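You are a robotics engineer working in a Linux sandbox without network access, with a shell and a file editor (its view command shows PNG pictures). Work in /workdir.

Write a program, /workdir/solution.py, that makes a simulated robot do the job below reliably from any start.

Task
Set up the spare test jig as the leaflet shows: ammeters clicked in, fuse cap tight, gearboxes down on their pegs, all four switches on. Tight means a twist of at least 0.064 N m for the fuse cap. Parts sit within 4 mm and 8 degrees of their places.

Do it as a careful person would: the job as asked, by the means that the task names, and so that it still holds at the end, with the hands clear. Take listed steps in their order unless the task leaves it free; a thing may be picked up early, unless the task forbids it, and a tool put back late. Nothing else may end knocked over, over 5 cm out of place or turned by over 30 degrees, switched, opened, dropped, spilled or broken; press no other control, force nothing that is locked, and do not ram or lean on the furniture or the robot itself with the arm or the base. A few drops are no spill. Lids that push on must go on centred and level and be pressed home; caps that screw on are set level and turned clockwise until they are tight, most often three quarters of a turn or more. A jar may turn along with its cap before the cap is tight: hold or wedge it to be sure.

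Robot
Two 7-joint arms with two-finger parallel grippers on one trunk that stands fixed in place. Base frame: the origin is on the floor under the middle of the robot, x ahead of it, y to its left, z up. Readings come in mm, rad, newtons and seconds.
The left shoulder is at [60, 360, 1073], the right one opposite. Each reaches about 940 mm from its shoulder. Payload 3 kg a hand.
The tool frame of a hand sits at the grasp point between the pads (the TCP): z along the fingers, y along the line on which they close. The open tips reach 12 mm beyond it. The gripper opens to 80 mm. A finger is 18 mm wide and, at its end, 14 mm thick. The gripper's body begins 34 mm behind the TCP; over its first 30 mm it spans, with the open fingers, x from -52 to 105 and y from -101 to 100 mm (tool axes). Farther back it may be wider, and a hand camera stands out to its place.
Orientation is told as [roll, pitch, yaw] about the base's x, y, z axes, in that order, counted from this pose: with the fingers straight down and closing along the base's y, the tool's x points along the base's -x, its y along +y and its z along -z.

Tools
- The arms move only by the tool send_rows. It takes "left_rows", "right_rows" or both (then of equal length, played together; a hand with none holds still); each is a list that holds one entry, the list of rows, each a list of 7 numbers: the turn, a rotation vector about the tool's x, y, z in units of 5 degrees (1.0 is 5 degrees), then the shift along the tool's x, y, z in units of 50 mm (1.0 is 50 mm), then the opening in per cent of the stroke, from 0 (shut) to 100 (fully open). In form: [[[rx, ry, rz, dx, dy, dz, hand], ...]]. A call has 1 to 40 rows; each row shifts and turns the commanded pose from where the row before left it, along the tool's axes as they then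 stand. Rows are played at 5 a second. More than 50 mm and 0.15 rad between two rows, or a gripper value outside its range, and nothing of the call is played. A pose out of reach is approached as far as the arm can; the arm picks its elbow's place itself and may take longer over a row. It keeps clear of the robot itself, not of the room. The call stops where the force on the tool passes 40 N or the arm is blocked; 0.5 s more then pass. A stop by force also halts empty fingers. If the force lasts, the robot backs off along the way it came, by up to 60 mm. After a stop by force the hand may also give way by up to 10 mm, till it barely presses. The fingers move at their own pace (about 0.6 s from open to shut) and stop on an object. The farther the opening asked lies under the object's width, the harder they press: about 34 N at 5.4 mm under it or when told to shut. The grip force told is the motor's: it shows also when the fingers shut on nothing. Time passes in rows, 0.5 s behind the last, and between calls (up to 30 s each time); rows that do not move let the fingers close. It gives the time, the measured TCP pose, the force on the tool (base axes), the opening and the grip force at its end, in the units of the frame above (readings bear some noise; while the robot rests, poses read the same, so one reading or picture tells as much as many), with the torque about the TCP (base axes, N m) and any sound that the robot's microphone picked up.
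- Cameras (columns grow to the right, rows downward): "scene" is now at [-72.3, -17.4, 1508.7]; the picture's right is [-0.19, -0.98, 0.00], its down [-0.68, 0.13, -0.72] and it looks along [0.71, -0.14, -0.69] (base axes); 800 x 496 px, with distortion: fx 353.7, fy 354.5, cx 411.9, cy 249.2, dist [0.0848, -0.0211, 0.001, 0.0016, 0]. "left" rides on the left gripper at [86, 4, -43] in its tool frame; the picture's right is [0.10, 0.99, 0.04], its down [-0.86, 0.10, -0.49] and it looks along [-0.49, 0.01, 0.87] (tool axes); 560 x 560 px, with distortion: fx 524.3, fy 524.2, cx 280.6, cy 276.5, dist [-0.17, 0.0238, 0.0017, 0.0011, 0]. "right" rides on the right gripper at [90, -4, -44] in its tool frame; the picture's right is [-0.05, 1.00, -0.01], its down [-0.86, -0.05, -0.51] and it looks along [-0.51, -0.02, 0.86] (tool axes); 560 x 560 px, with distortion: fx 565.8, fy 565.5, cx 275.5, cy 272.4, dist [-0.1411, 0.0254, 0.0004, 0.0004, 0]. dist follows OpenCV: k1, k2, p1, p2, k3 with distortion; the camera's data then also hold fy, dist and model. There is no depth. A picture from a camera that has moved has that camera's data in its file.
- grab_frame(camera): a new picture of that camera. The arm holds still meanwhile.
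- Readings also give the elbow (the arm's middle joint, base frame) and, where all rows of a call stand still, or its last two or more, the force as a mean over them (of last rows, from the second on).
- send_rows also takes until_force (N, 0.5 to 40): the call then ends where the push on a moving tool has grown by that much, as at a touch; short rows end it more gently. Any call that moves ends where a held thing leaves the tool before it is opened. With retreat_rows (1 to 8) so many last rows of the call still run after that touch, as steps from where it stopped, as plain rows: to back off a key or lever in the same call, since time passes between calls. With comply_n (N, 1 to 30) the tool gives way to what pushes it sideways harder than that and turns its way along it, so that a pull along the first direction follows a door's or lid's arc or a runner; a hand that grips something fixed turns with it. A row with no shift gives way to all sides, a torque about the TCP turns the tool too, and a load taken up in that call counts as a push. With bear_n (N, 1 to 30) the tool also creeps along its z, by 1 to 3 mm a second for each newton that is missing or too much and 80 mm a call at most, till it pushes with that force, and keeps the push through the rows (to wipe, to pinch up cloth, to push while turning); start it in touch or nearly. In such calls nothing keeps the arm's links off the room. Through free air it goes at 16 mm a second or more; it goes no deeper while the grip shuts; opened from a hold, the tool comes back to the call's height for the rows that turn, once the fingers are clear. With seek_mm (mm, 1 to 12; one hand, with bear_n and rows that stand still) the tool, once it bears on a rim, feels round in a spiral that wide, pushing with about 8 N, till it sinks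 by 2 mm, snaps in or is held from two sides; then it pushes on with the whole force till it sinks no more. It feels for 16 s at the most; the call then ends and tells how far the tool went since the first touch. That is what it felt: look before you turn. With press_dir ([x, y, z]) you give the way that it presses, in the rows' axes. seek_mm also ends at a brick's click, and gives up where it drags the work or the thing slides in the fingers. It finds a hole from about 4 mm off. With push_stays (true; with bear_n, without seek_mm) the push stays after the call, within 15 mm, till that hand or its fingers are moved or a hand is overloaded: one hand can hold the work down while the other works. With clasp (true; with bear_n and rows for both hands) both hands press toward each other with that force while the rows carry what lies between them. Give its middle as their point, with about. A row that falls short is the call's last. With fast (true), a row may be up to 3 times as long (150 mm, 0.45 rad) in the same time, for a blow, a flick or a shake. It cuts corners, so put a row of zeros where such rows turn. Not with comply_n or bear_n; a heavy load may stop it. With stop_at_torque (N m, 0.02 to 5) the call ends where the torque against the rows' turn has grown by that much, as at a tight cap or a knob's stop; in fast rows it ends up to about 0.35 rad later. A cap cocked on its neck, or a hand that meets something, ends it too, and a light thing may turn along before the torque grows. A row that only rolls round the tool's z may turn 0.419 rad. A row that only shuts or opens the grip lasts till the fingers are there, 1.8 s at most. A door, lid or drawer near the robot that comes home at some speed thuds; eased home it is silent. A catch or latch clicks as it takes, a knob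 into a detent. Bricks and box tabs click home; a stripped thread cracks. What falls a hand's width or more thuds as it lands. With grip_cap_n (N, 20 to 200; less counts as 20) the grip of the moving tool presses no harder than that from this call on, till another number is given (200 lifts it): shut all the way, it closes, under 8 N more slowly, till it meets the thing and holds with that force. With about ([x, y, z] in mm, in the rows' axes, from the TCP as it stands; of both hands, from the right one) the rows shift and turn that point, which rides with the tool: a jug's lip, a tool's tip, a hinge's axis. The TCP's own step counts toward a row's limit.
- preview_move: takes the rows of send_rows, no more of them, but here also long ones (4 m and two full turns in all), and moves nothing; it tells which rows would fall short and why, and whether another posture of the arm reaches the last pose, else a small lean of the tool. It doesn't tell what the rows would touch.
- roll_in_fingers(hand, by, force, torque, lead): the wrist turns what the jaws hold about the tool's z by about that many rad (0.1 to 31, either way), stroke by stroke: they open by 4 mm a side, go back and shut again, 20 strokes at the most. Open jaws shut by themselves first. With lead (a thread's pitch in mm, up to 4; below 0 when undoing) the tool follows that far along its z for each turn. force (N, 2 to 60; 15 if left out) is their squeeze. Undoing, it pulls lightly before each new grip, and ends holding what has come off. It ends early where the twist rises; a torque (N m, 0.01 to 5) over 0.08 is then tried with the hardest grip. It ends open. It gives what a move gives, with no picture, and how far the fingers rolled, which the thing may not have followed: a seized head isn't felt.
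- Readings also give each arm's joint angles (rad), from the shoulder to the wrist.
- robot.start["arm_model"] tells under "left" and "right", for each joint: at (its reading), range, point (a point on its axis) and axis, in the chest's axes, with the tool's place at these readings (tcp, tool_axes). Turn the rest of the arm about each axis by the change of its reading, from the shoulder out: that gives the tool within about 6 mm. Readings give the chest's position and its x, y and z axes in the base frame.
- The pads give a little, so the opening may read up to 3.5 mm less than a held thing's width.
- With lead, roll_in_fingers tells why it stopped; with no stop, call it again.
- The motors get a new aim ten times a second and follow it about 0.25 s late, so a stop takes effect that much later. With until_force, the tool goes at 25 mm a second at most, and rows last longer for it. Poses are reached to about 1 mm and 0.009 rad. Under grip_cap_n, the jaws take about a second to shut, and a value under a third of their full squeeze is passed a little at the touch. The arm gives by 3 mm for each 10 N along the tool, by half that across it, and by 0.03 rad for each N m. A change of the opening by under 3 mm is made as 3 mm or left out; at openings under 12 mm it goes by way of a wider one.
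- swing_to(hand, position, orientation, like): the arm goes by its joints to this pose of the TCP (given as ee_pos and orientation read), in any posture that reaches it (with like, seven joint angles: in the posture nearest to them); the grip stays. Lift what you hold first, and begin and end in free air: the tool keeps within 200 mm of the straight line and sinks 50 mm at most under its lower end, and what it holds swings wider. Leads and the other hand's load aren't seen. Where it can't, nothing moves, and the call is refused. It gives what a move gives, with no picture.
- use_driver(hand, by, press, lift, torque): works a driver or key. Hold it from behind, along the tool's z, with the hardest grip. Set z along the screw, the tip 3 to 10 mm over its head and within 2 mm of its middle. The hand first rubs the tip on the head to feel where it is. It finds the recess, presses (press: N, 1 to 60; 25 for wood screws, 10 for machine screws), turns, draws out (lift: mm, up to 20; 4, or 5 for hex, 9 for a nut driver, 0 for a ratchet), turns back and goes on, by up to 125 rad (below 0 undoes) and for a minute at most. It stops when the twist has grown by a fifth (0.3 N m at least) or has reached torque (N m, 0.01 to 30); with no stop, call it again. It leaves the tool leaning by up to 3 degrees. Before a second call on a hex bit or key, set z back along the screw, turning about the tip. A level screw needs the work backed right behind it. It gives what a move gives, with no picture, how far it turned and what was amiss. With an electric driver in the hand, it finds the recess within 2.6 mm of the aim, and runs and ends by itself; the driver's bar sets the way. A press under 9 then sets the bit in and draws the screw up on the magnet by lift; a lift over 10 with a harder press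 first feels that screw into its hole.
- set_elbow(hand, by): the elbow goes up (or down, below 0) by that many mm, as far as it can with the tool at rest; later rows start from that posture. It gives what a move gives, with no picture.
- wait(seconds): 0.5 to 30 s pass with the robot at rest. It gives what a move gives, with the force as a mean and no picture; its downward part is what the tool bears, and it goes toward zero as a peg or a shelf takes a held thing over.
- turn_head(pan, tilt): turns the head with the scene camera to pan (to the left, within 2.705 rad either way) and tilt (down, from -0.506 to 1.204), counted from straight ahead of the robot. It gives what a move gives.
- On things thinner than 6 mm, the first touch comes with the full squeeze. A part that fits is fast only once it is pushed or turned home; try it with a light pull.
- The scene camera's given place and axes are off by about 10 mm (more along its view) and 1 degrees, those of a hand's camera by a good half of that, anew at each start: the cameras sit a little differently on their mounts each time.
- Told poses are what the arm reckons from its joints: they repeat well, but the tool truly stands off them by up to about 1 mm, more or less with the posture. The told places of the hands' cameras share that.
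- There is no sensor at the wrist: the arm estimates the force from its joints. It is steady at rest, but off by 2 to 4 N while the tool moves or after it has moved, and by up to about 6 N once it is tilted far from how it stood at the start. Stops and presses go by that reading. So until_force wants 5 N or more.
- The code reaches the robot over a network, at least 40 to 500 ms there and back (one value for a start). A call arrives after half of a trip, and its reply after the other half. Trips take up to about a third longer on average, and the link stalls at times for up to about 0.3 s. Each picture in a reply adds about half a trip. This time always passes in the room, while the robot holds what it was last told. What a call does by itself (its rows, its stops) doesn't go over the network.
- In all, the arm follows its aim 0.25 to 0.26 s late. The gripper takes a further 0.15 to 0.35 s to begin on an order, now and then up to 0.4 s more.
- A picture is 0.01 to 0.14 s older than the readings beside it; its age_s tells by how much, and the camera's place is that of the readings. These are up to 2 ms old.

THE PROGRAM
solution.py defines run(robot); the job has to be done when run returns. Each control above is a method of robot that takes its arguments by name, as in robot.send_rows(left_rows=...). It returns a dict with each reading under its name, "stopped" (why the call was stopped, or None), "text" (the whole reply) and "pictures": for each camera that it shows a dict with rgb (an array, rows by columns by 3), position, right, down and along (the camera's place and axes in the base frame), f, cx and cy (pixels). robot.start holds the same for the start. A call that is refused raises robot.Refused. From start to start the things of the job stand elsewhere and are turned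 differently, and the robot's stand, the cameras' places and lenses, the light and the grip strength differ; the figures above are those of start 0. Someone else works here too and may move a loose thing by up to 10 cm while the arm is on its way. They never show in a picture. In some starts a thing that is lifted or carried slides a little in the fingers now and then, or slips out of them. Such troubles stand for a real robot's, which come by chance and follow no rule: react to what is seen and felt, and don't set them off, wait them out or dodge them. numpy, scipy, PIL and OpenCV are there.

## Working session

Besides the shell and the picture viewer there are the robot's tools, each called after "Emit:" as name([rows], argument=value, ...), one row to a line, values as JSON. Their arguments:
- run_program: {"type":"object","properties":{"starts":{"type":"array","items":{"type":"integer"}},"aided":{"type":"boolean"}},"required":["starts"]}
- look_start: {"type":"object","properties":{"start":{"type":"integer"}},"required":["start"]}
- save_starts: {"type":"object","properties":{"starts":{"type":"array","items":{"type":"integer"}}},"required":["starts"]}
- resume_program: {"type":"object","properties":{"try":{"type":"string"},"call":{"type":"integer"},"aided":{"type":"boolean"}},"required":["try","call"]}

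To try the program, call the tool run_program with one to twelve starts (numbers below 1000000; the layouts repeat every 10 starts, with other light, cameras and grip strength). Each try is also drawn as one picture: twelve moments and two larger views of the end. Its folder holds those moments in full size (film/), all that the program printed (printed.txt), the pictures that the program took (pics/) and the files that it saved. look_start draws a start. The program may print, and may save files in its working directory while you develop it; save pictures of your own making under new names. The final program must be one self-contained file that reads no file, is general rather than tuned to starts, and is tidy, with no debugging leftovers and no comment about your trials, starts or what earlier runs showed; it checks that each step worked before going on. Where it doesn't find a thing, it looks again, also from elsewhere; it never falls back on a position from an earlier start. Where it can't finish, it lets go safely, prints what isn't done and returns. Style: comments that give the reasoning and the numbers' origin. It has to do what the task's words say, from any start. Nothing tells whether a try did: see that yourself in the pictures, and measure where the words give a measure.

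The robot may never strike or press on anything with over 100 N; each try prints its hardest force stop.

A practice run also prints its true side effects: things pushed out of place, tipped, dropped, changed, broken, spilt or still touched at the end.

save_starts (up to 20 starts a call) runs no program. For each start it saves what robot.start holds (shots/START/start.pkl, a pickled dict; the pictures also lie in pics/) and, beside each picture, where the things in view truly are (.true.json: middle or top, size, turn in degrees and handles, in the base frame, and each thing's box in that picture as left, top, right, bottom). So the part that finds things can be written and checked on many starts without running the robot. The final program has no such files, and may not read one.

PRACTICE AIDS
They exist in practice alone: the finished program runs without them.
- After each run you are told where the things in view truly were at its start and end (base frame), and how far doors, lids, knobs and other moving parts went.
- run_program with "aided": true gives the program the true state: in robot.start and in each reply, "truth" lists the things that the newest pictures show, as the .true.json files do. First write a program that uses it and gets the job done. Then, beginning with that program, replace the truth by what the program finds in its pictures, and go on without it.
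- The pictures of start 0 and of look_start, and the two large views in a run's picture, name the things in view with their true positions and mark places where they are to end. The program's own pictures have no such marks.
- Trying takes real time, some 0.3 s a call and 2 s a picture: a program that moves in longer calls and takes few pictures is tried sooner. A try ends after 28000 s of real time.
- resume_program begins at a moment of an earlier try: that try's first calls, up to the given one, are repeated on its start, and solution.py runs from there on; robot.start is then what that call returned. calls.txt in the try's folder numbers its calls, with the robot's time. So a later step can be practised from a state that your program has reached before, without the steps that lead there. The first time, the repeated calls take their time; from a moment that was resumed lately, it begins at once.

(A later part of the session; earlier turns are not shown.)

```bash
cd /workdir && cat src/50_hand.py src/60_cell.py
```

```text
# ---------------------------------------------------------------------------
# Moving: one hand with its arm and camera.
# ---------------------------------------------------------------------------

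STAND_OFF = 50.0  # a hand comes and goes straight along its fingers over this length


class Setback(Exception):
    """A step didn't work; the caller looks again and tries anew."""


def squeeze(gap, least, easy):
    """A cost for a narrow gap: none where it is easy, 3 at the least that will do, and steeply more under that."""
    return np.where(gap < least, 6 + 3 * (least - gap), 3 * (np.maximum(easy - gap, 0) / (easy - least)) ** 2)


class Hand:
    def __init__(self, cell, name):
        self.cell, self.name = cell, name
        start = cell.robot.start
        self.arm = Kinematics(start["arm_model"][name], start["chest position"])
        self.camera = Camera()
        self.told_mounts = [inverse(self.tool) @ told_pose(start["pictures"][name])]
        self.opening = min(self.width, STROKE)
        self.load = None  # the part in the fingers
        self.load_pose = None  # its pose in tool axes
        self.load_cost = 0.0  # and how poor the hold on it is
        # Beside the head camera's view of the bench and out of the other arm's way.
        self.rest = pose(TOOL_DOWN, self.arm.shoulder + [320, self.arm.side * 200, 50])

    @property
    def other(self):
        return next(hand for hand in self.cell.hands if hand is not self)

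    def reading(self, what):
        return np.array(self.cell.readings[f"{self.name}_{what}"], float)

    @property
    def tool(self):
        return pose(Rotation.from_euler("xyz", self.reading("orientation")).as_matrix() @ TOOL_DOWN,
                    self.reading("ee_pos"))

    @property
    def joints(self):
        return self.reading("joint angles")

    @property
    def width(self):
        return float(self.reading("gripper_width"))

    @property
    def force(self):
        return self.reading("contact_force")

    @property
    def downward(self):
        return (-self.tool[2, :3]).tolist()

    @property
    def grasp(self):
        return Grasps(inverse(self.load_pose)[None], np.array([self.width]), np.array([self.load_cost]))

    @property
    def told_mount(self):
        mean = np.mean(self.told_mounts, 0)
        return frame(mean[:3, 2], mean[:3, 0], mean[:3, 3])

    @property
    def mount(self):
        """The camera's pose in tool axes."""
        return self.told_mount @ self.camera.correction

    @property
    def body(self):
        """The hand without its fingers, in tool axes."""
        return HAND_BODY + CAMERA_CASE.at(self.mount)

    def boxes(self):
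        """The hand as it is now, with its load, in tool axes."""
        boxes = finger_boxes(self.width) + self.body
        return boxes + self.load.kind.boxes.at(self.load_pose) if self.load else boxes

    def room_taken(self):
        return self.boxes().at(self.tool) + self.arm.link_boxes(self.joints)

    def effort(self, paths, openings, obstacles):
        """How awkward it is to work along short paths (n x steps x 4 x 4); inf where it can't be done.

        It adds up the arm's strain and the lack of room, and also gives the posture at the first step.
        """
        cost, postures = np.zeros(len(paths)), np.zeros((len(paths), 7))
        openings, places = np.broadcast_to(openings, cost.shape), paths[..., :3, 3].reshape(-1, 3)
        cost[(self.arm.slack(paths) < 2).any(1)] = np.inf
        if not np.isfinite(cost).any():
            return cost, postures
        middle, extent = places.mean(0), norm(np.ptp(places, axis=0))

        def charge(gap, least, easy):
            return np.where(gap < least, np.inf, squeeze(gap, least, easy))

        for step in range(paths.shape[1]):
            weight = 0.1 if step else 1
            ok = np.isfinite(cost)
            cost[ok] += weight * charge(finger_boxes(openings[ok]).at(paths[ok, step]).gap(
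                obstacles.near(middle, extent + 90), 5), 1, 5)
            ok = np.isfinite(cost)
            cost[ok] += weight * charge(self.body.at(paths[ok, step]).gap(obstacles.near(middle, extent + 200), 15), 3, 15)
            ok = np.isfinite(cost)
            q, strain = self.arm.solve(paths[ok, step], postures[ok] if step else None, 20)
            cost[ok] += weight * (strain + charge(self.arm.link_boxes(q).gap(obstacles), 10, 40))
            if not step:
                postures[ok] = q
        return cost, postures

    # -- rows ---------------------------------------------------------------

    def play(self, rows, **options):
        return self.cell.call("send_rows", **{self.name + "_rows": [rows]}, **options)

    def glide(self, *path, start=None, step=40.0, step_angle=0.12, **options):
        """Move in straight lines through the poses. Gives why it stopped, or None.

        Rows count from the pose last commanded. That is taken to be the measured one, which takes
        out the arm's errors as it goes; where the hand is held off its aim, `start` tells it.
        """
        rows, T = [], self.tool if start is None else start
        for goal in path:
            spin, way = rotation_vector(inverse(T) @ goal), goal[:3, 3] - T[:3, 3]
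            count = int(max(norm(way) / step, norm(spin) / step_angle)) + 1
            for k in range(count):
                R = T[:3, :3] @ rotation(spin * k / count)
                rows.append(np.r_[np.degrees(spin) / count / 5, way @ R / count / 50,
                                  100 * self.opening / STROKE].tolist())
            T = goal
        for first in range(0, len(rows), 40):
            stopped = self.play(rows[first:first + 40], **options)["stopped"]
            if stopped:
                return stopped
        return None

    def hold_still(self, rows=1, **options):
        return self.play([[0, 0, 0, 0, 0, 0, 100 * self.opening / STROKE]] * rows, **options)

    def grip(self, opening, **options):
        self.opening = float(np.clip(opening, 0, STROKE))
        self.hold_still(**options)

    def settle_at(self, T, tolerance=0.35):
        """Friction leaves the TCP, or the load's foot, up to 1 mm off; small further shifts take that out."""
        point = self.load_pose[:3, 3] if self.load else np.zeros(3)
        for share in (1, 0.7, 0.5):
            miss = apply(T, point) - apply(self.tool, point)
            if norm(miss) < tolerance:
                break
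            self.glide(shift(share * miss) @ self.tool)

    # -- taking and letting go ----------------------------------------------

    def reach_in(self, T):
        """Bring the fingers to a pose along their length; if they run into something they come out again."""
        entry = self.tool
        stopped = (self.glide(T @ shift(-STAND_OFF * EZ), step=15, step_angle=0.06)
                   or self.glide(T, step=5, until_force=9))
        note("  reach", stopped, (inverse(T) @ self.tool)[:3, 3], apart(T, self.tool)[1], self.force)  #DEV
        if apart(self.tool, T)[0] > 4:
            self.glide(entry, step=10)
            raise Setback("the fingers met something on the way in")
        if not stopped:
            self.settle_at(T, 0.6)

    def take(self, part, grasp, tolerance=9.0):
        """Shut the fingers; they have the part if they stop at about its width."""
        self.grip(0)
        note("  shut", self.width, grasp.widths, self.reading("gripper_force"), self.force)  #DEV
        if abs(self.width - grasp.widths) > tolerance:
            self.grip(grasp.openings)
            self.glide(self.tool @ shift(-STAND_OFF * EZ), step=12)
            raise Setback(f"the fingers didn't get the {part.kind.name} properly")
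        self.load, self.load_cost = part, grasp.costs
        self.load_pose = inverse(self.tool) @ part.T @ grasp.entries @ inverse(grasp.poses)

    def check_load(self):
        if self.load and self.width < 3:
            part, self.load = self.load, None
            self.cell.parts.remove(part)
            raise Setback(f"the {part.kind.name} slipped out of the fingers")

    def lift_clear(self):
        """Rise by the straight way that leaves the most room, drawing in where the arm is stretched."""
        T, obstacles = self.tool, self.cell.obstacles()
        inward = unit((self.arm.shoulder - T[:3, 3]) * [1, 1, 0])
        ways = 65 * unit([EZ, EZ - T[:3, 2], -T[:3, 2], EZ + 0.3 * inward, *(EZ + 0.4 * np.r_[T[:3, :2].T, -T[:3, :2].T])])
        paths = shift(ways[:, None] * np.linspace(0.1, 1, 7)[:, None]) @ T
        merit = self.boxes().at(paths).gap(obstacles, 10).sum(1) + np.minimum(self.arm.slack(paths), 20).sum(1) / 4
        if self.glide(*paths[merit.argmax(), [0, 1, -1]], step=10):
            self.check_load()
            raise Setback("something held the hand down")

    def let_go(self):
        self.grip(self.width + 10)
        self.load = None
        self.glide(self.tool @ shift(-STAND_OFF * EZ), step=10)

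    # -- free air -----------------------------------------------------------

    def room_at(self, q, obstacles):
        """Least gap between the obstacles and this arm with hand and load, for postures q."""
        return (self.boxes().at(self.arm.forward(q)[0]) + self.arm.link_boxes(q)).gap(obstacles)

    def load_depth(self, q):
        """How far behind the row of switches the load would be."""
        if not self.load:
            return np.full(len(q), np.inf)
        return apply(inverse(self.cell.jig.T) @ self.arm.forward(q)[0] @ self.load_pose, self.load.kind.centre)[:, 1]

    def route(self, start, goal, obstacles):
        """Postures that lead clear from start to goal by straight swings of the joints, or None.

        The stations are both ends raised or drawn back and some high places; legs are checked lazily.
        """
        ends = self.arm.forward(np.array([start, goal]))[0]
        nodes = [start, goal]
        for T, q in zip(ends, (start, goal)):
            inward = unit((self.arm.shoulder - T[:3, 3]) * [1, 1, 0])
            moves = [-60 * T[:3, 2], -140 * T[:3, 2], 70 * EZ, 120 * EZ + 60 * inward, 200 * EZ + 150 * inward,
                     100 * EZ + 150 * self.arm.side * EY]
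            found, strain = self.arm.solve(shift(moves) @ T, q)
            nodes += list(found[np.isfinite(strain)])
        rest = self.arm.solve(self.rest)[0][0]
        nodes = np.array(nodes + [rest, (2 * rest + start + goal) / 4])
        lengths = abs(nodes[:, None] - nodes).max(2) + 0.6
        # 25 mm all along, except that near an end the gap may shrink to what it is there.
        needs = np.r_[np.minimum(self.room_at(nodes[:2], obstacles) - 2, 25), np.full(len(nodes) - 2, 25.0)]
        # A load stays over the bench, so that nothing can fall to the floor.
        least_depth = min(20, *(self.load_depth(nodes[:2]) - 15))
        checked = set()
        while True:
            total, before = dijkstra(lengths, indices=0, return_predecessors=True)
            if not np.isfinite(total[1]):
                return None
            order = [1]
            while order[0]:
                order.insert(0, before[order[0]])
            for a, b in zip(order, order[1:]):
                if (a, b) in checked:
                    continue
                q = np.linspace(nodes[a], nodes[b], int(lengths[a, b] * 20))
                need = np.minimum(needs[a] + 80 * abs(q - q[0]).max(1), needs[b] + 80 * abs(q - q[-1]).max(1))
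                if (self.room_at(q, obstacles) < np.minimum(need, 25)).any():
                    lengths[a, b] = lengths[b, a] = np.inf
                lengths[a, b] += max(least_depth - self.load_depth(q).min(), 0) / 10
                checked.add((a, b))
                break
            else:
                return nodes[order]

    def swing(self, q, splits=3):
        """Swing the joints straight to q. Gives why it stopped, or None.

        swing_to takes a way of its own if the tool would stray 200 mm from the straight line or sink
        50 mm under its ends; such a swing goes in halves, so that the way stays the one that was checked.
        """
        tools = self.arm.forward(np.linspace(self.joints, q, 12))[0]
        places, T = tools[:, :3, 3], tools[-1]
        line = np.linspace(places[0], places[-1], len(places))
        if norm(places - line, axis=1).max() < 180 and places[:, 2].min() > line[:, 2].min() - 40:
            orientation = Rotation.from_matrix(T[:3, :3] @ TOOL_DOWN).as_euler("xyz")
            with suppress(Setback):
                return self.cell.call("swing_to", hand=self.name, position=T[:3, 3].tolist(),
                                      orientation=orientation.tolist(), like=q.tolist())["stopped"]
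        if not splits:
            return "the robot finds no way"
        return self.swing((self.joints + q) / 2, splits - 1) or self.swing(q, splits - 1)

    def travel(self, T, near=None):
        """Go through free air to the pose T, in a posture like `near`. An idle other hand makes way."""
        goal, strain = self.arm.solve(T, self.joints if near is None else near, 0.15 if near is None else 3.0)
        if not np.isfinite(strain[0]):
            raise Setback("a pose is out of reach")

        def way(least):
            if self.room_at(goal[0], self.other.room_taken()) > least:
                return self.route(self.joints, goal[0], self.cell.obstacles() + self.other.room_taken())
            return None

        if self.other.load or self.other.resting or T is self.rest:
            stations = way(8)
        elif (stations := way(28)) is None:
            self.other.park()
            stations = way(8)
        if stations is None:
            raise Setback("no clear way to a pose")
        for q in stations[1:]:
            stopped = self.swing(q)
            self.check_load()
            if stopped:
                raise Setback(f"stopped on the way: {stopped}")
        distance, angle = apart(self.tool, T)
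        if distance > 6 or angle > 3:
            raise Setback("the arm fell short of a pose")

    @property
    def resting(self):
        return apart(self.tool, self.rest)[0] < 20

    def park(self):
        if not self.resting:
            self.travel(self.rest)

    # -- pictures -----------------------------------------------------------

    def snap(self):
        picture = self.cell.robot.grab_frame(camera=self.name)["pictures"][self.name]
        self.told_mounts.append(inverse(self.tool) @ told_pose(picture))
        fingers = [finger_boxes(hand.width).grown(2).at(hand.tool) for hand in self.cell.hands]
        other = self.other
        return View(picture, self.camera,
                    fingers[0] + fingers[1] + other.body.grown(3).at(other.tool) + other.arm.link_boxes(other.joints))

    def look_at(self, target, distance, bearing, dip, unlike=(), part=None):
        """A picture of the target from as near the wished side as the arm gets with a free sight.

        bearing is the direction of view about z and dip its slope, in degrees. It keeps away from
        the directions of the views in `unlike` and from those in which `part` is partly hidden.
        Gives None if there is no such place.
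        """
        bearings, dips, distances, rolls = grid(bearing + np.arange(-75, 76, 15), np.arange(10, 86, 7.5),
                                                distance * np.array([0.85, 1, 1.25, 1.6]), (-40, 0, 40))
        sights = turn(EZ, bearings) @ turn(EY, dips)
        along = sights[:, :3, 0]
        cameras = frame(along, sights[:, :3, 1], target - along * distances[:, None]) @ turn(EZ, rolls)
        wished = (turn(EZ, bearing) @ turn(EY, dip))[:3, 0]
        cost = (12 * np.arccos(np.clip(along @ wished, -1, 1)) + 10 * abs(np.log(distances / distance))
                + abs(rolls) / 20 + abs(bearings - bearing) / 60)
        for view in unlike:
            cost += 30 * np.maximum(0.6 - np.arccos(np.clip(along @ unit(target - view.eye), -1, 1)), 0)
        tools = cameras @ inverse(self.mount)
        obstacles = self.cell.obstacles() + self.other.room_taken().grown(30 if self.other.load else 0)
        hiders = self.cell.fixtures() + self.other.body.at(self.other.tool) + self.other.arm.link_boxes(self.other.joints)
        for length in np.unique(distances):
            beam = Boxes.spanning([(-8, 8, -8, 8, 0, length - 45)]).at(cameras[distances == length])
            cost[distances == length] += 15 * (beam.gap(hiders, 1) < 0)
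        if part:
            hiders += self.cell.things(part) + finger_boxes(self.other.width + 2).at(self.other.tool)
            spots = apply(part.T, (part.kind.skin[0][::12] * 4 + part.kind.centre) / 5)
            sights, which = np.unique(along.round(6), axis=0, return_inverse=True)
            cost += 20 * np.array([hiders.screen(target - distance * sight, spots).mean() for sight in sights])[which.ravel()]
        q, strain = self.arm.solve(tools, self.joints)
        best = np.argsort(cost + strain)[:200]
        best = best[np.isfinite(strain[best])]
        for k in best[self.room_at(q[best], obstacles) > 30][:3]:
            try:
                self.travel(tools[k], q[k])
                return self.snap()
            except Setback:
                continue
        return None


# ---------------------------------------------------------------------------
# The robot at the bench, and what it knows of the things there.
# ---------------------------------------------------------------------------

# The trunk with the head, and the pillars that carry the shoulders, in the base frame.
TRUNK = Boxes.spanning([(-300, 60, -200, 200, 0, 1650), (-100, 170, -480, 480, 0, 1000)])
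# Where the right hand looks, so that every spot of its half of the bench is seen from two sides or more:
# target (x, y in jig axes), distance, bearing and dip. The left hand mirrors them.
JIG_STOPS = [(120, 130, 300, -50, 55), (60, 200, 460, 0, 70), (130, 90, 280, 5, 78), (110, 170, 280, 35, 48)]
BENCH_STOPS = [(400, 40, 480, -30, 62), (400, 290, 480, -25, 62), *JIG_STOPS, (150, 270, 380, 70, 62),
               (400, 290, 460, 35, 62), (400, 40, 460, 45, 62), (260, 40, 440, 0, 78)]


class Cell:
    def __init__(self, robot):
        self.robot, self.readings = robot, robot.start
        self.hands = [Hand(self, "left"), Hand(self, "right")]
        self.head = Camera()
        self.jig = None
        self.leaflet = None
        self.holder = self.tray = Boxes()
        self.kinds = self.ammeter = self.cap = self.gearbox = None
        self.parts = []
        self.surveys = 0
        self.heard = ""  # the sounds since a part was last brought to its seat

    def call(self, control, **arguments):
        try:
            self.readings = getattr(self.robot, control)(**arguments)
        except self.robot.Refused as refusal:
            raise Setback(f"the robot refused a move ({refusal})") from refusal
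        self.heard += str(self.readings.get("heard", ""))
        return self.readings

    @property
    def clicked(self):
        """An ammeter snaps as it goes home and pops as it comes out."""
        return self.heard.rfind("snap") > self.heard.rfind("pop")

    def holds(self, part):
        return any(hand.load is part for hand in self.hands)

    @property
    def carrier(self):
        return next((hand for hand in self.hands if hand.load), None)

    def fixtures(self):
        """Boxes round what stays where it is: bench, jig and leaflet."""
        if not self.jig:
            return Boxes.spanning([(350, 1500, -1500, 1500, 0, USUAL_BENCH_HEIGHT + 150)])
        # The bench begins at most 100 mm before the switches; the next bench has tall things on it.
        boxes = Boxes.spanning([(-1500, 1500, -100, 900, -60, 0), (740, 1500, -100, 900, 0, 140),
                                (700, 1500, 230, 900, 0, 330)]).at(self.jig.T) + self.jig.boxes
        return boxes + (self.leaflet or Boxes.spanning([(-330, 380, 290, 600, 0, 310)]).at(self.jig.T))

    def things(self, without=None):
        """Boxes round the holder and the parts that no hand holds."""
        lying = [part for part in self.parts if part is not without and not self.holds(part)]
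        return sum((part.kind.boxes.at(part.T) for part in lying), self.holder)

    def hiders(self, without=None):
        """What may stand between a camera and a part."""
        return self.jig.boxes + (self.leaflet or Boxes()) + self.things(without)

    def obstacles(self, without=None):
        boxes = self.fixtures() + TRUNK + self.tray + self.things(without)
        if self.jig and not self.surveys:
            boxes += Boxes.spanning([(-650, 650, -100, 450, 0, 100)]).at(self.jig.T)
        return boxes

    def loose(self, kind):
        return [part for part in self.parts if part.kind is kind and part.seat is None]

    def open_seats(self, kind):
        taken = [part.seat for part in self.parts if part.kind is kind]
        return [seat for seat in range(len(kind.seats(self.jig))) if seat not in taken]

    def seat_boxes(self, kind):
        """Boxes round the parts of this kind as they will sit."""
        return sum((kind.boxes.at(seat) for seat in kind.seats(self.jig)), Boxes())

    def nearer_hand(self, place):
        return min(self.hands, key=lambda hand: norm(hand.arm.shoulder - place))

    # -- the first look -----------------------------------------------------

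    def head_view(self):
        return View(self.robot.grab_frame(camera="scene")["pictures"]["scene"], self.head,
                    self.hands[0].room_taken() + self.hands[1].room_taken())

    def find_jig(self):
        for hand in self.hands:
            hand.park()
        pan, tilt = self.readings["head pan, tilt"]
        for other_pan in (pan + 0.5, pan - 0.5, pan):
            self.jig = spot_jig(self.head_view())
            if self.jig:
                return
            self.call("turn_head", pan=other_pan, tilt=tilt)
        raise Setback("the jig isn't to be seen")

    def tour(self, hand, stops, swerve=0):
        mirror = -hand.arm.side
        views = [hand.look_at(self.jig.point(mirror * x, y, 50), distance, self.jig.bearing + mirror * bearing + swerve, dip)
                 for x, y, distance, bearing, dip in stops]
        return [view for view in views if view]

    def survey(self, swerve):
        self.find_jig()
        views = []
        for hand in self.hands:
            own = self.tour(hand, BENCH_STOPS, swerve)
            hand.park()
            hand.camera.bench_rgb = bench_colour(self.jig, own)
            for view in own:
                view.balance(hand.camera.bench_rgb)
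            views += own
        deck = apply(self.jig.T, self.jig.scale * np.stack(grid(range(-180, 181, 40), range(0, 221, 40), [DECK]), 1))
        of_jig = [view for hand in self.hands for view in sorted(
            (view for view in views if view.camera is hand.camera),
            key=lambda view: -view.sees(deck).mean() / norm(view.eye - deck.mean(0)) ** 2)[:4]]
        self.jig, shares = calibrate(self.jig, of_jig, rough=True)
        note("jig", self.jig.T[:3, 3], self.jig.scale, np.array(shares), [views.index(v) for v in of_jig])  #DEV
        if np.median(shares) < 0.6:
            raise Setback("the jig's edges don't fit the pictures")
        self.jig = calibrate(self.jig, views)[0]  # the far views pin down its turn and scale
        note("jig", self.jig.T[:3, 3], self.jig.scale)  #DEV
        self.kinds = self.gearbox, self.ammeter, self.cap = [kind(self.jig.scale) for kind in (Gearbox, Ammeter, Cap)]
        self.take_stock(views)

    # -- keeping track ------------------------------------------------------

    def take_stock(self, views):
        plan = Plan(self.jig, views, 4, self.jig.boxes)
        self.leaflet = find_leaflet(plan, self.jig.boxes + self.things()) or self.leaflet
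        self.holder, self.tray = find_holder(plan, self.jig.boxes), find_tray(plan)
        self.review(views, credit=-0.15)  # a doubtful part has to be found anew
        self.find_missing(views, self.kinds)
        self.surveys += 1

    def search(self):
        """Look over the whole bench anew, from other sides than the last time."""
        note("SEARCH")  #DEV
        views = []
        for hand in self.hands:
            hand.other.park()
            views += self.tour(hand, BENCH_STOPS, (0, 20, -20, 10, -10)[self.surveys % 5])
        self.take_stock(views)

    def missing(self, kind):
        return len(self.open_seats(kind)) - len(self.loose(kind))

    def find_missing(self, views, kinds):
        for kind in kinds:
            for floor in (0, DECK * self.jig.scale):  # on the bench, or fallen onto the jig
                if self.missing(kind):
                    lookalike = self.holder if kind is self.gearbox else self.tray
                    self.parts += [Part(kind, T) for T in find_parts(kind, self.missing(kind), self.jig, views,
                                                                     self.hiders(), lookalike, floor)]

    def look_round(self, hand, part, distance, sides, dip):
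        """Pictures of a part's place from several sides."""
        away = part.middle - hand.arm.shoulder
        views = []
        for side in sides:
            view = hand.look_at(part.middle, distance, np.degrees(np.arctan2(away[1], away[0])) + side, dip, views, part)
            views += [view] if view else []
        return views

    def review(self, views, credit=0.06):
        """Refit the loose parts that these views show; those that are gone are struck off and returned."""
        gone = []
        for part in [part for kind in self.kinds for part in self.loose(kind)]:
            kind, hiders = part.kind, self.hiders(part)
            showing = [view for view in views if view.sees(apply(part.T, kind.hull), hiders).mean() > 0.6]
            if len(showing) > 1:
                chosen = best_views(showing, part.middle, 0.7 * kind.size, hiders) if len(showing) > 4 else showing
                T, sure = settle(kind, part.T, chosen, hiders)
                sure += 0.1 * (kind.difference(T, part.T) < 3)  # two looks that agree back each other
                note("  review", kind.name, jig_xy(self, part), sure, kind.difference(T, part.T))  #DEV
                if sure < kind.sure_enough + 0.15 or kind.difference(T, part.T) > 3:
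                    T, sure = max((T, sure), search_pose(kind, part.middle, chosen, self.jig.floor_under(part.middle), hiders),
                                  key=lambda fit: fit[1])
                    note("    searched", sure, kind.difference(T, part.T))  #DEV
                if sure + credit > kind.sure_enough:
                    part.T = T
                else:
                    self.parts.remove(part)
                    gone.append(part)
        show("review", views, [(p.kind.shape, p.T) for p in self.parts])  #DEV
        return gone

    def inspect(self, part):
        """Look closely at a part and its neighbours; look more widely for any that has been moved."""
        hand = self.nearer_hand(part.middle)
        hand.other.park()
        for gone in self.review(self.look_round(hand, part, 200 + 1.8 * part.kind.size, (-35, 35), 55)):
            if self.missing(gone.kind):
                self.find_missing(self.look_round(hand, gone, 400, (40, 0, -40), 62), [gone.kind])
```

```bash
cd /workdir && cat src/80_seating.py src/85_finishing.py; cat build.sh dev/full.py
```

```text
# ---------------------------------------------------------------------------
# Seating the parts.
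# ---------------------------------------------------------------------------

SEAT_TOLERANCE = 3.5  # the task allows 4 mm; the pictures measure to about half a millimetre


def lower_into(hand, seat):
    """Line the load up over its seat by both hands' cameras and lower it. Gives whether it is seen to be in."""
    part, kind, obstacles = hand.load, hand.load.kind, hand.cell.obstacles()
    hover = kind.hover * kind.scale

    def over(height):
        return shift(height * EZ) @ seat @ inverse(hand.load_pose)

    def posture():
        cost, postures = hand.effort(come_and_go(over(0))[None], hand.width + 10, obstacles)
        if not np.isfinite(cost[0]):
            raise Setback(f"the {kind.name} has slid too far in the fingers")
        return postures[0]

    hand.travel(over(hover + 25), posture())
    measure_load(hand)
    posture()
    if hand.glide(over(hover + 15), over(hover), step=5, step_angle=0.05, until_force=8):
        return False
    hand.settle_at(over(hover))
    for _ in range(3):
        hand.glide(shift(-(hand.tool - over(-6))[2, 3] * EZ) @ hand.tool, step=3, until_force=7)
        note("  lowered", (inverse(seat) @ hand.tool @ hand.load_pose)[:3, 3], hand.force)  #DEV
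        if (hand.tool - over(0))[2, 3] < 3 or apart(hand.tool, over(0))[0] > hover:
            break
        hand.hold_still(2, bear_n=8, seek_mm=3, press_dir=hand.downward)
    # The tool's own depth would also be right if the part had slid up between the fingers.
    # With its stem in the neck, the black cap between black fingers fits many a wrong pose as well.
    loyalty = 0.25 if kind is hand.cell.cap else 0.0
    if not see_load(hand, [hand.other.snap()], loyalty) or kind.difference(part.T, seat) > SEAT_TOLERANCE:
        with suppress(Setback):
            measure_load(hand, loyalty)
    hand.check_load()
    note("  in", (inverse(seat) @ part.T)[:3, 3], kind.difference(part.T, seat))  #DEV
    return hand.load is part and kind.difference(part.T, seat) < SEAT_TOLERANCE


def click_in(hand):
    """Press the ammeter home, harder each time, till it is heard to snap. Push fits take up to about 25 N."""
    for force in (18, 26, 32):
        if not hand.cell.clicked:
            hand.glide(shift(-25 * EZ) @ hand.tool, step=1.5, until_force=force)
            note("  pressed", force, hand.tool[2, 3], hand.force)  #DEV


def check_seat(cell, part, views):
    """A part that neither these views nor closer ones show in its seat counts as loose again."""
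    kind = part.kind

    def shown_by(views):
        T, sure = settle(kind, part.T, views, cell.hiders(part)) if views else (part.T, 0)
        note("  SEATED", kind.name, part.seat, len(views), sure, (inverse(part.T) @ T)[:3, 3], kind.difference(T, part.T))  #DEV
        show("seat", views, [(kind.shape, T)])  #DEV
        return sure > kind.sure_enough - 0.1 and kind.difference(T, part.T) < SEAT_TOLERANCE

    if not shown_by(views):
        hand = cell.nearer_hand(part.middle)
        hand.other.park()
        if not shown_by(cell.look_round(hand, part, 200 + 1.8 * kind.size, (-35, 0, 35), 50)):
            part.seat = None


def seat_load(hand, number, spin):
    cell, part, kind = hand.cell, hand.load, hand.load.kind
    seat = kind.seats(cell.jig)[number] @ kind.spins[spin]
    note("SEAT", kind.name, number, hand.name, (seat @ inverse(hand.load_pose))[:3, 2])  #DEV
    cell.heard = ""
    seated = lower_into(hand, seat)
    if kind is cell.ammeter:
        if seated:
            click_in(hand)
        seated = cell.clicked
    if not seated:
        height = (seat @ inverse(hand.load_pose) - hand.tool)[2, 3] + kind.hover * kind.scale + 25
        hand.glide(shift(height * EZ) @ hand.tool, step=6)
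        raise Setback(f"the {kind.name} didn't go into its seat")
    hand.let_go()
    part.T, part.handlings = seat, 0
    if kind is not cell.ammeter or cell.clicked:
        part.seat = number
        check_seat(cell, part, [hand.snap(), hand.other.snap()])


def advance(hand, prospects):
    """Take the load one step on: into a seat, to the other hand, or down on the bench for a new grip."""
    part = hand.load
    part.handlings += 1
    seating = prospects.seating(hand, hand.grasp)[..., 0] + hand.load_cost
    passing = prospects.passing(hand, hand.grasp)[0]
    note("options", seating.min(1), passing.min())  #DEV
    if part.handlings <= 7:
        for k in np.argsort(passing + part.kind.rng.uniform(0, 0.5, len(passing)))[:8]:
            take = prospects.takes[hand.other][k]
            meeting = passing[k] < min(seating.min(), PUT_DOWN_COST) and meeting_pose(hand, take)
            if meeting:
                return hand_over(hand, take, meeting)
        if seating.min() < PUT_DOWN_COST + 3 * part.tries:
            hand.load_cost += 4  # a hold that fails here is soon given up
            seat, spin = np.unravel_index(seating.argmin(), seating.shape)
            return seat_load(hand, hand.cell.open_seats(part.kind)[seat], spin)
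    return put_down(hand, prospects)


def walled_in(cell, kind):
    """The loose parts that could hardly be got at any more once all of this kind are seated."""
    walls = cell.seat_boxes(kind)
    close = [part for other in cell.kinds for part in cell.loose(other)
             if not cell.holds(part) and part.tries < 9 and walls.distances(part.middle).min() < 150]
    later = [best_way(cell, part, also=walls).effort for part in close]
    return [part for part, effort in zip(close, later) if effort > 12 and effort >= best_way(cell, part).effort + 5]


def install(cell, kind):
    """Seat all parts of one kind. Each round does one step and starts from what is seen and held then."""
    setbacks, last_survey = 0, cell.surveys + 4
    for _ in range(30 + 15 * len(cell.open_seats(kind))):
        if not cell.open_seats(kind) or cell.surveys > last_survey:
            break
        checkpoint(cell)  #DEV
        try:
            hand, urgent = cell.carrier, walled_in(cell, kind)
            if hand and hand.load.kind is kind and not urgent:
                advance(hand, Prospects(cell, kind))
            elif hand:
                put_down(hand, Prospects(cell, hand.load.kind))
            elif cell.loose(kind) and setbacks < 4:
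                fetch(cell, urgent or cell.loose(kind))
            else:
                cell.search()
            setbacks = 0
        except Setback as setback:
            print(f"Trying again: {setback}.")
            note("SETBACK", setback)  #DEV
            setbacks += 1
    if cell.open_seats(kind):
        raise Setback(f"no way was found to seat every {kind.name}")


# ---------------------------------------------------------------------------
# Screwing the cap tight, and the switches.
# ---------------------------------------------------------------------------

def easiest(cell, paths, opening, obstacles, extra_costs=0):
    """The hand and the path (of n x steps x 4 x 4) that take the least effort: hand, number and posture."""
    efforts = {hand: hand.effort(paths, opening, obstacles) for hand in cell.hands}
    hand = min(cell.hands, key=lambda hand: (efforts[hand][0] + extra_costs).min())
    k = (efforts[hand][0] + extra_costs).argmin()
    if not np.isfinite(efforts[hand][0][k]):
        raise Setback("no hand has room there")
    note("  easiest", hand.name, efforts[hand][0][k], paths[k, 0, :3, 2])  #DEV
    return hand, k, efforts[hand][1][k]


def tighten(cell, cap):
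    """Turn the cap clockwise, stroke by stroke. Gives whether it came to stand firm.

    The last bay's post leaves the palm only a part of a turn, and a little more if the hand leans.
    The wrist's torque reading scatters by about 0.07 N m, as much as the twist asked for. So the
    strokes stop at 0.22 N m, and only four in a row that stop short count as tight. Under the light
    grip the pads slip soon after that, which spares the thread; it firms up if no stop comes.
    """
    hub, knob = cell.jig.at(*NECK, NECK_TOP + 11), 20.7 * cell.jig.scale
    starts, leans, strokes = grid(np.arange(0, 360, 5), np.arange(-30, 31, 5), (30, 45, 60, 75))
    tools = hub @ turn(EZ, starts) @ turn(EY, leans) @ pose(TOOL_DOWN) @ shift(-5 * EZ)
    arcs = turn(EZ, -strokes[:, None] * np.linspace(0, 1, 6), hub[:3, 3]) @ tools[:, None]
    hand, k, posture = easiest(cell, np.concatenate([come_and_go(tools), arcs[:, 1:]], 1), knob + 11,
                               cell.obstacles(cap), abs(leans) / 8 + 600 / strokes)
    hand.grip(knob + 11)
    hand.travel(tools[k] @ shift(-STAND_OFF * EZ), posture)
    hand.reach_in(tools[k])
    firm, total, cut_short = False, 0, []
    while not firm and total < 7 * 360:
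        hand.grip(0, grip_cap_n=24 if total < 3 * 360 else 34)
        gripped, before = abs(hand.width - knob) < 4, hand.tool
        stopped = gripped and hand.glide(*arcs[k, 1:], start=arcs[k, 0], stop_at_torque=0.22)
        turned = apart(hand.tool, before)[1]
        cut_short = cut_short[-3:] + [turned] if stopped else []
        firm = len(cut_short) == 4 and sum(cut_short) < 100
        total += max(turned, 15)
        note("  stroke", hand.width, turned, bool(stopped), hand.force)  #DEV
        hand.grip(knob + 11, grip_cap_n=200)
        if not gripped:
            break
        hand.glide(*arcs[k, min(int(5 * turned / strokes[k]), 4)::-1], start=None if stopped else arcs[k, -1])
    hand.glide(tools[k] @ shift(-STAND_OFF * EZ), step=12)
    note("TIGHT", firm, total)  #DEV
    return firm


def fit_cap(cell):
    """The cap counts as fitted once it has been felt to come tight and is then seen upright in its neck."""
    for _ in range(4):
        install(cell, cell.cap)
        cap, tight = next(part for part in cell.parts if part.kind is cell.cap), False
        with suppress(Setback):
            tight = tighten(cell, cap)
        cap.T = cell.jig.at(*NECK, NECK_TOP + 1.9)
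        check_seat(cell, cap, [])
        if tight and cap.seat is not None:
            return
    raise Setback("the fuse cap didn't come tight")


def push_lever(cell, pivot):
    """Push a switch's lever to the back with the shut tips' leading edge. Gives whether it went over."""
    spot = pivot @ shift(16 * cell.jig.scale * EZ)  # on the upright lever, 6 mm under its tip
    yaws, leans, rolls = grid(np.arange(-30, 31, 10), np.arange(15, 66, 5), (0, 180))
    tools = spot @ turn(EZ, yaws) @ turn(EX, leans) @ shift([0, -9, 11.5]) @ turn(EZ, rolls + 90) @ pose(TOOL_DOWN)
    back = spot[:3, 1]
    paths = np.concatenate([come_and_go(shift(-18 * back) @ tools), (shift(6 * back) @ tools)[:, None]], 1)
    hand, k, posture = easiest(cell, paths, 0, cell.obstacles().without(spot[:3, 3]), abs(yaws) / 6 + abs(leans - 35) / 15)
    hand.grip(0)
    hand.travel(paths[k, 1], posture)
    hand.reach_in(paths[k, 0])
    # The edge meets the lever 8 mm before the spot when it is off, and at the spot when it is on.
    # A switch takes up to about 25 N, and the arm gives by up to 0.3 mm for each of them.
    for force in (12, 20, 28, 34):
        hand.glide(shift((4 + 0.3 * force) * back) @ tools[k], step=1, until_force=force)
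        over = (hand.tool - tools[k])[:3, 3] @ back > -2
        note("SWITCH", force, (hand.tool - tools[k])[:3, 3] @ back)  #DEV
        if over:
            break
    hand.glide(paths[k, 0], paths[k, 1], step=12)
    return over


def lever_leans_back(cell, pivot):
    """How much better (-1 to 1) a side view fits the lever on than off; 0 if there is no such view."""
    spot = apply(pivot, 10 * EZ)
    hand = cell.nearer_hand(spot)
    hand.other.park()
    view = hand.look_at(spot, 190, cell.jig.bearing - 60 * hand.arm.side, 30)
    if not view:
        return 0
    lever, hiders = Shape(lever_solids(), cell.jig.scale, 1.0), cell.hiders().without(spot)
    on, off = (agreement([Edges(lever, pivot @ turn(EX, lean), view, 1.5, hiders)], 1.0)[0] for lean in (-16, 16))
    note("  lever", on, off)  #DEV
    show("lever", [view], [(lever, pivot @ turn(EX, -16))])  #DEV
    return on - off


def switch_on(cell):
    """Each switch counts as on once the finger has felt it go over and a picture doesn't gainsay that."""
    for number, x in enumerate(BAYS, 1):
        pivot = cell.jig.at(*SWITCH_PIVOT + x * EX)
        for _ in range(3):
            with suppress(Setback):
                if push_lever(cell, pivot) and lever_leans_back(cell, pivot) > -0.25:
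                    break
        else:
            raise Setback(f"switch {number} didn't stay on")

#!/bin/bash
# ./build.sh [extra.py]: dev build.  ./build.sh final: strips the #DEV lines.
cd /workdir
cat src/[0-9]*.py dev/devlib.py > dev/sol.py
if [ "$1" = final ]; then cat src/[0-9]*.py | grep -v '#DEV$' | sed -e :a -e '/^\n*$/{$d;N;ba' -e '}' > solution.py; else cat dev/sol.py "$@" > solution.py; fi
python -m py_compile solution.py; rm -rf __pycache__

_run = run
def run(robot):
    import builtins
    builtins_print = builtins.print
    globals()['print'] = lambda *a: note('PRINT', *a)
    try: _run(Spy(robot))
    except Exception:
        note('CRASH', traceback.format_exc()); builtins_print(traceback.format_exc()[-600:])
    lines = open('log.txt').read().split('\n')
    builtins_print('calls', DEV['calls'], 'sim', round(DEV['t']), 'real', round(time.time() - DEV['t0']), 'setbacks', sum('SETBACK' in l for l in lines), 'searches', sum(' SEARCH' in l for l in lines), [l for l in lines if 'Giving up' in l])
```

```bash
cd /workdir && ./build.sh dev/full.py
```

```text
(no output)
```

Emit:
run_program(starts=[123,133,115,121])

```text
start 123: the program ran to its end; ended at 1075 s after 360 calls; force stops 2, the hardest at 48 N; side effects: rj meter2 is still touched; picture: runs/033_start123/film.png
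truly, at the start (base frame, mm): yellow gearbox middle [733.0, 372.0, 784.0], turned 86.0 degrees; yellow gearbox middle [622.0, 433.0, 784.0], turned 25.0 degrees; yellow gearbox middle [907.0, 488.0, 779.0], turned 117.0 degrees; yellow gearbox middle [856.0, 265.0, 778.0], turned -171.0 degrees; plug-in ammeter middle [706.0, -317.0, 765.0], turned 92.0 degrees; plug-in ammeter middle [849.0, -98.0, 751.0], turned 172.0 degrees; plug-in ammeter middle [871.0, -20.0, 762.0], turned 86.0 degrees; plug-in ammeter middle [826.0, -225.0, 757.0], turned 151.0 degrees; fuse cap middle [585.0, -442.0, 747.0], turned 62.0 degrees; spare jig first switch middle [587.0, 266.0, 804.0], turned to -0.0 degrees (shut 0.0, open 32.0); spare jig second switch middle [579.0, 159.0, 804.0], turned to -0.0 degrees (shut 0.0, open 32.0); spare jig third switch middle [572.0, 53.0, 804.0], turned to -0.0 degrees (shut 0.0, open 32.0); spare jig fourth switch middle [565.0, -53.0, 804.0], turned to -0.0 degrees (shut 0.0, open 32.0)
truly, at the end (base frame, mm): yellow gearbox middle [733.0, 372.0, 784.0], turned 86.0 degrees; yellow gearbox middle [622.0, 433.0, 784.0], turned 25.0 degrees; yellow gearbox middle [856.0, 265.0, 778.0], turned -171.0 degrees; plug-in ammeter middle [806.0, 238.0, 826.0], turned -94.0 degrees; plug-in ammeter middle [682.0, 215.0, 837.0], turned -4.0 degrees; plug-in ammeter middle [792.0, 25.0, 826.0], turned -93.0 degrees; plug-in ammeter middle [799.0, 131.0, 826.0], turned -94.0 degrees; fuse cap middle [585.0, -442.0, 747.0], turned 62.0 degrees; spare jig first switch middle [587.0, 266.0, 804.0], turned to -0.0 degrees (shut 0.0, open 32.0); spare jig second switch middle [579.0, 159.0, 804.0], turned to -0.0 degrees (shut 0.0, open 32.0); gearbox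 holder middle [724.0, 417.0, 743.0], turned -94.0 degrees; test jig leaflet middle [1007.0, 63.0, 879.0], turned -93.0 degrees
truly, parts that move: spare jig first switch turns from 0 (shut) to 32 (open) degrees: -0 at the start, -0 to -0 on the way, -0 at the end; spare jig second switch turns from 0 (shut) to 32 (open) degrees: -0 at the start, -0 to -0 on the way, -0 at the end; spare jig third switch turns from 0 (shut) to 32 (open) degrees: -0 at the start, -0 to -0 on the way, -0 at the end; spare jig fourth switch turns from 0 (shut) to 32 (open) degrees: -0 at the start, -0 to -0 on the way, -0 at the end
calls 360 sim 1075 real 2218 setbacks 73 searches 1 ['360 1075s PRINT Giving up: no way was found to seat every ammeter. Not done: clicking the ammeters in, screwing the fuse cap tight, setting the gearboxes on their pegs, checking the parts over, switching on.']

start 133: the program ran to its end; ended at 1904 s after 803 calls; force stops 0; side effects: none; picture: runs/033_start133/film.png
truly, at the start (base frame, mm): yellow gearbox middle [733.0, 372.0, 784.0], turned 86.0 degrees; yellow gearbox middle [622.0, 433.0, 784.0], turned 25.0 degrees; yellow gearbox middle [907.0, 488.0, 779.0], turned 117.0 degrees; yellow gearbox middle [856.0, 265.0, 778.0], turned -171.0 degrees; plug-in ammeter middle [706.0, -317.0, 765.0], turned 92.0 degrees; plug-in ammeter middle [849.0, -98.0, 751.0], turned 172.0 degrees; plug-in ammeter middle [871.0, -20.0, 762.0], turned 86.0 degrees; plug-in ammeter middle [826.0, -225.0, 757.0], turned 151.0 degrees; fuse cap middle [585.0, -442.0, 747.0], turned 62.0 degrees; meter holder middle [731.0, -305.0, 752.0], turned -88.0 degrees; spare jig second switch middle [579.0, 159.0, 804.0], turned to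 -0.0 degrees (shut 0.0, open 32.0); spare jig first switch middle [587.0, 266.0, 804.0], turned to -0.0 degrees (shut 0.0, open 32.0); spare jig fourth switch middle [565.0, -53.0, 804.0], turned to -0.0 degrees (shut 0.0, open 32.0); spare jig third switch middle [572.0, 53.0, 804.0], turned to -0.0 degrees (shut 0.0, open 32.0)
truly, at the end (base frame, mm): yellow gearbox middle [698.0, 243.0, 852.0], turned -93.0 degrees; yellow gearbox middle [690.0, 137.0, 852.0], turned -94.0 degrees; yellow gearbox middle [676.0, -76.0, 852.0], turned -94.0 degrees; yellow gearbox middle [684.0, 30.0, 852.0], turned -94.0 degrees; plug-in ammeter middle [806.0, 238.0, 826.0], turned -93.0 degrees; plug-in ammeter middle [784.0, -81.0, 826.0], turned -93.0 degrees; plug-in ammeter middle [792.0, 25.0, 826.0], turned -94.0 degrees; plug-in ammeter middle [799.0, 131.0, 826.0], turned -94.0 degrees; fuse cap middle [573.0, -154.0, 808.0], turned 12.0 degrees
truly, parts that move: spare jig second switch turns from 0 (shut) to 32 (open) degrees: -0 at the start, -0 to 32 on the way, 32 at the end; spare jig first switch turns from 0 (shut) to 32 (open) degrees: -0 at the start, -0 to 32 on the way, 32 at the end; spare jig fourth switch turns from 0 (shut) to 32 (open) degrees: -0 at the start, -0 to 32 on the way, 32 at the end; spare jig third switch turns from 0 (shut) to 32 (open) degrees: -0 at the start, -0 to 32 on the way, 32 at the end
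calls 801 sim 1904 real 2617 setbacks 9 searches 2 []

start 115: the program ran to its end; ended at 1237 s after 724 calls; force stops 0; side effects: none; picture: runs/033_start115/film.png
truly, at the start (base frame, mm): yellow gearbox middle [694.0, 229.0, 784.0], turned 8.0 degrees; yellow gearbox middle [640.0, 66.0, 784.0], turned 29.0 degrees; yellow gearbox middle [888.0, -63.0, 784.0], turned 115.0 degrees; yellow gearbox middle [844.0, 248.0, 784.0], turned 56.0 degrees; plug-in ammeter middle [832.0, -568.0, 764.0], turned -120.0 degrees; plug-in ammeter middle [762.0, -717.0, 764.0], turned 148.0 degrees; plug-in ammeter middle [814.0, -664.0, 764.0], turned 172.0 degrees; plug-in ammeter middle [655.0, -681.0, 768.0], turned 90.0 degrees; fuse cap middle [501.0, -585.0, 757.0], turned 7.0 degrees; spare jig first switch middle [620.0, -52.0, 807.0], turned to -0.0 degrees (shut 0.0, open 32.0); spare jig second switch middle [600.0, -142.0, 807.0], turned to -0.0 degrees (shut 0.0, open 32.0); spare jig fourth switch middle [559.0, -324.0, 807.0], turned to -0.0 degrees (shut 0.0, open 32.0); meter holder middle [685.0, -606.0, 762.0], turned -97.0 degrees
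truly, at the end (base frame, mm): yellow gearbox middle [714.0, -87.0, 850.0], turned -103.0 degrees; yellow gearbox middle [651.0, -358.0, 850.0], turned -103.0 degrees; yellow gearbox middle [671.0, -268.0, 850.0], turned -102.0 degrees; yellow gearbox middle [693.0, -177.0, 850.0], turned -103.0 degrees; plug-in ammeter middle [765.0, -287.0, 827.0], turned -103.0 degrees; plug-in ammeter middle [786.0, -196.0, 827.0], turned -103.0 degrees; plug-in ammeter middle [806.0, -105.0, 827.0], turned -102.0 degrees; plug-in ammeter middle [744.0, -378.0, 827.0], turned -103.0 degrees; fuse cap middle [552.0, -412.0, 811.0], turned 87.0 degrees; spare jig fourth switch middle [565.0, -325.0, 807.0], turned to 32.0 degrees (shut 0.0, open 32.0)
truly, parts that move: spare jig first switch turns from 0 (shut) to 32 (open) degrees: -0 at the start, -0 to 32 on the way, 32 at the end; spare jig second switch turns from 0 (shut) to 32 (open) degrees: -0 at the start, -0 to 32 on the way, 32 at the end; spare jig fourth switch turns from 0 (shut) to 32 (open) degrees: -0 at the start, -0 to 32 on the way, 32 at the end; spare jig third switch turns from 0 (shut) to 32 (open) degrees: -0 at the start, -0 to 32 on the way, 32 at the end
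calls 721 sim 1237 real 1102 setbacks 1 searches 1 []

start 121: the program ran to its end; ended at 1170 s after 639 calls; force stops 0; side effects: none; picture: runs/033_start121/film.png
truly, at the start (base frame, mm): yellow gearbox middle [820.0, 284.0, 775.0], turned -102.0 degrees; yellow gearbox middle [694.0, 300.0, 778.0], turned 90.0 degrees; yellow gearbox middle [917.0, 215.0, 775.0], turned 174.0 degrees; yellow gearbox middle [925.0, 484.0, 775.0], turned 165.0 degrees; plug-in ammeter middle [901.0, -372.0, 753.0], turned -170.0 degrees; plug-in ammeter middle [729.0, -195.0, 749.0], turned 87.0 degrees; plug-in ammeter middle [789.0, -304.0, 765.0], turned 105.0 degrees; plug-in ammeter middle [547.0, -241.0, 749.0], turned 151.0 degrees; fuse cap middle [656.0, -193.0, 745.0], turned 57.0 degrees; spare jig first switch middle [635.0, 242.0, 800.0], turned to -0.0 degrees (shut 0.0, open 32.0); spare jig second switch middle [625.0, 141.0, 800.0], turned to -0.0 degrees (shut 0.0, open 32.0); spare jig third switch middle [615.0, 41.0, 800.0], turned to -0.0 degrees (shut 0.0, open 32.0); spare jig fourth switch middle [605.0, -60.0, 800.0], turned to -0.0 degrees (shut 0.0, open 32.0); meter holder middle [740.0, -354.0, 750.0], turned -75.0 degrees
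truly, at the end (base frame, mm): yellow gearbox middle [740.0, 216.0, 846.0], turned -96.0 degrees; yellow gearbox middle [719.0, 15.0, 846.0], turned -96.0 degrees; yellow gearbox middle [729.0, 116.0, 846.0], turned -96.0 degrees; yellow gearbox middle [709.0, -86.0, 846.0], turned -96.0 degrees; plug-in ammeter middle [823.0, 8.0, 821.0], turned -96.0 degrees; plug-in ammeter middle [813.0, -93.0, 821.0], turned -96.0 degrees; plug-in ammeter middle [833.0, 108.0, 821.0], turned -97.0 degrees; plug-in ammeter middle [843.0, 209.0, 821.0], turned -96.0 degrees; fuse cap middle [610.0, -156.0, 803.0], turned -93.0 degrees
truly, parts that move: spare jig first switch turns from 0 (shut) to 32 (open) degrees: -0 at the start, -0 to 32 on the way, 32 at the end; spare jig second switch turns from 0 (shut) to 32 (open) degrees: -0 at the start, -0 to 32 on the way, 32 at the end; spare jig third switch turns from 0 (shut) to 32 (open) degrees: -0 at the start, -0 to 32 on the way, 32 at the end; spare jig fourth switch turns from 0 (shut) to 32 (open) degrees: -0 at the start, -0 to 32 on the way, 32 at the end
calls 632 sim 1170 real 1095 setbacks 0 searches 0 []
```

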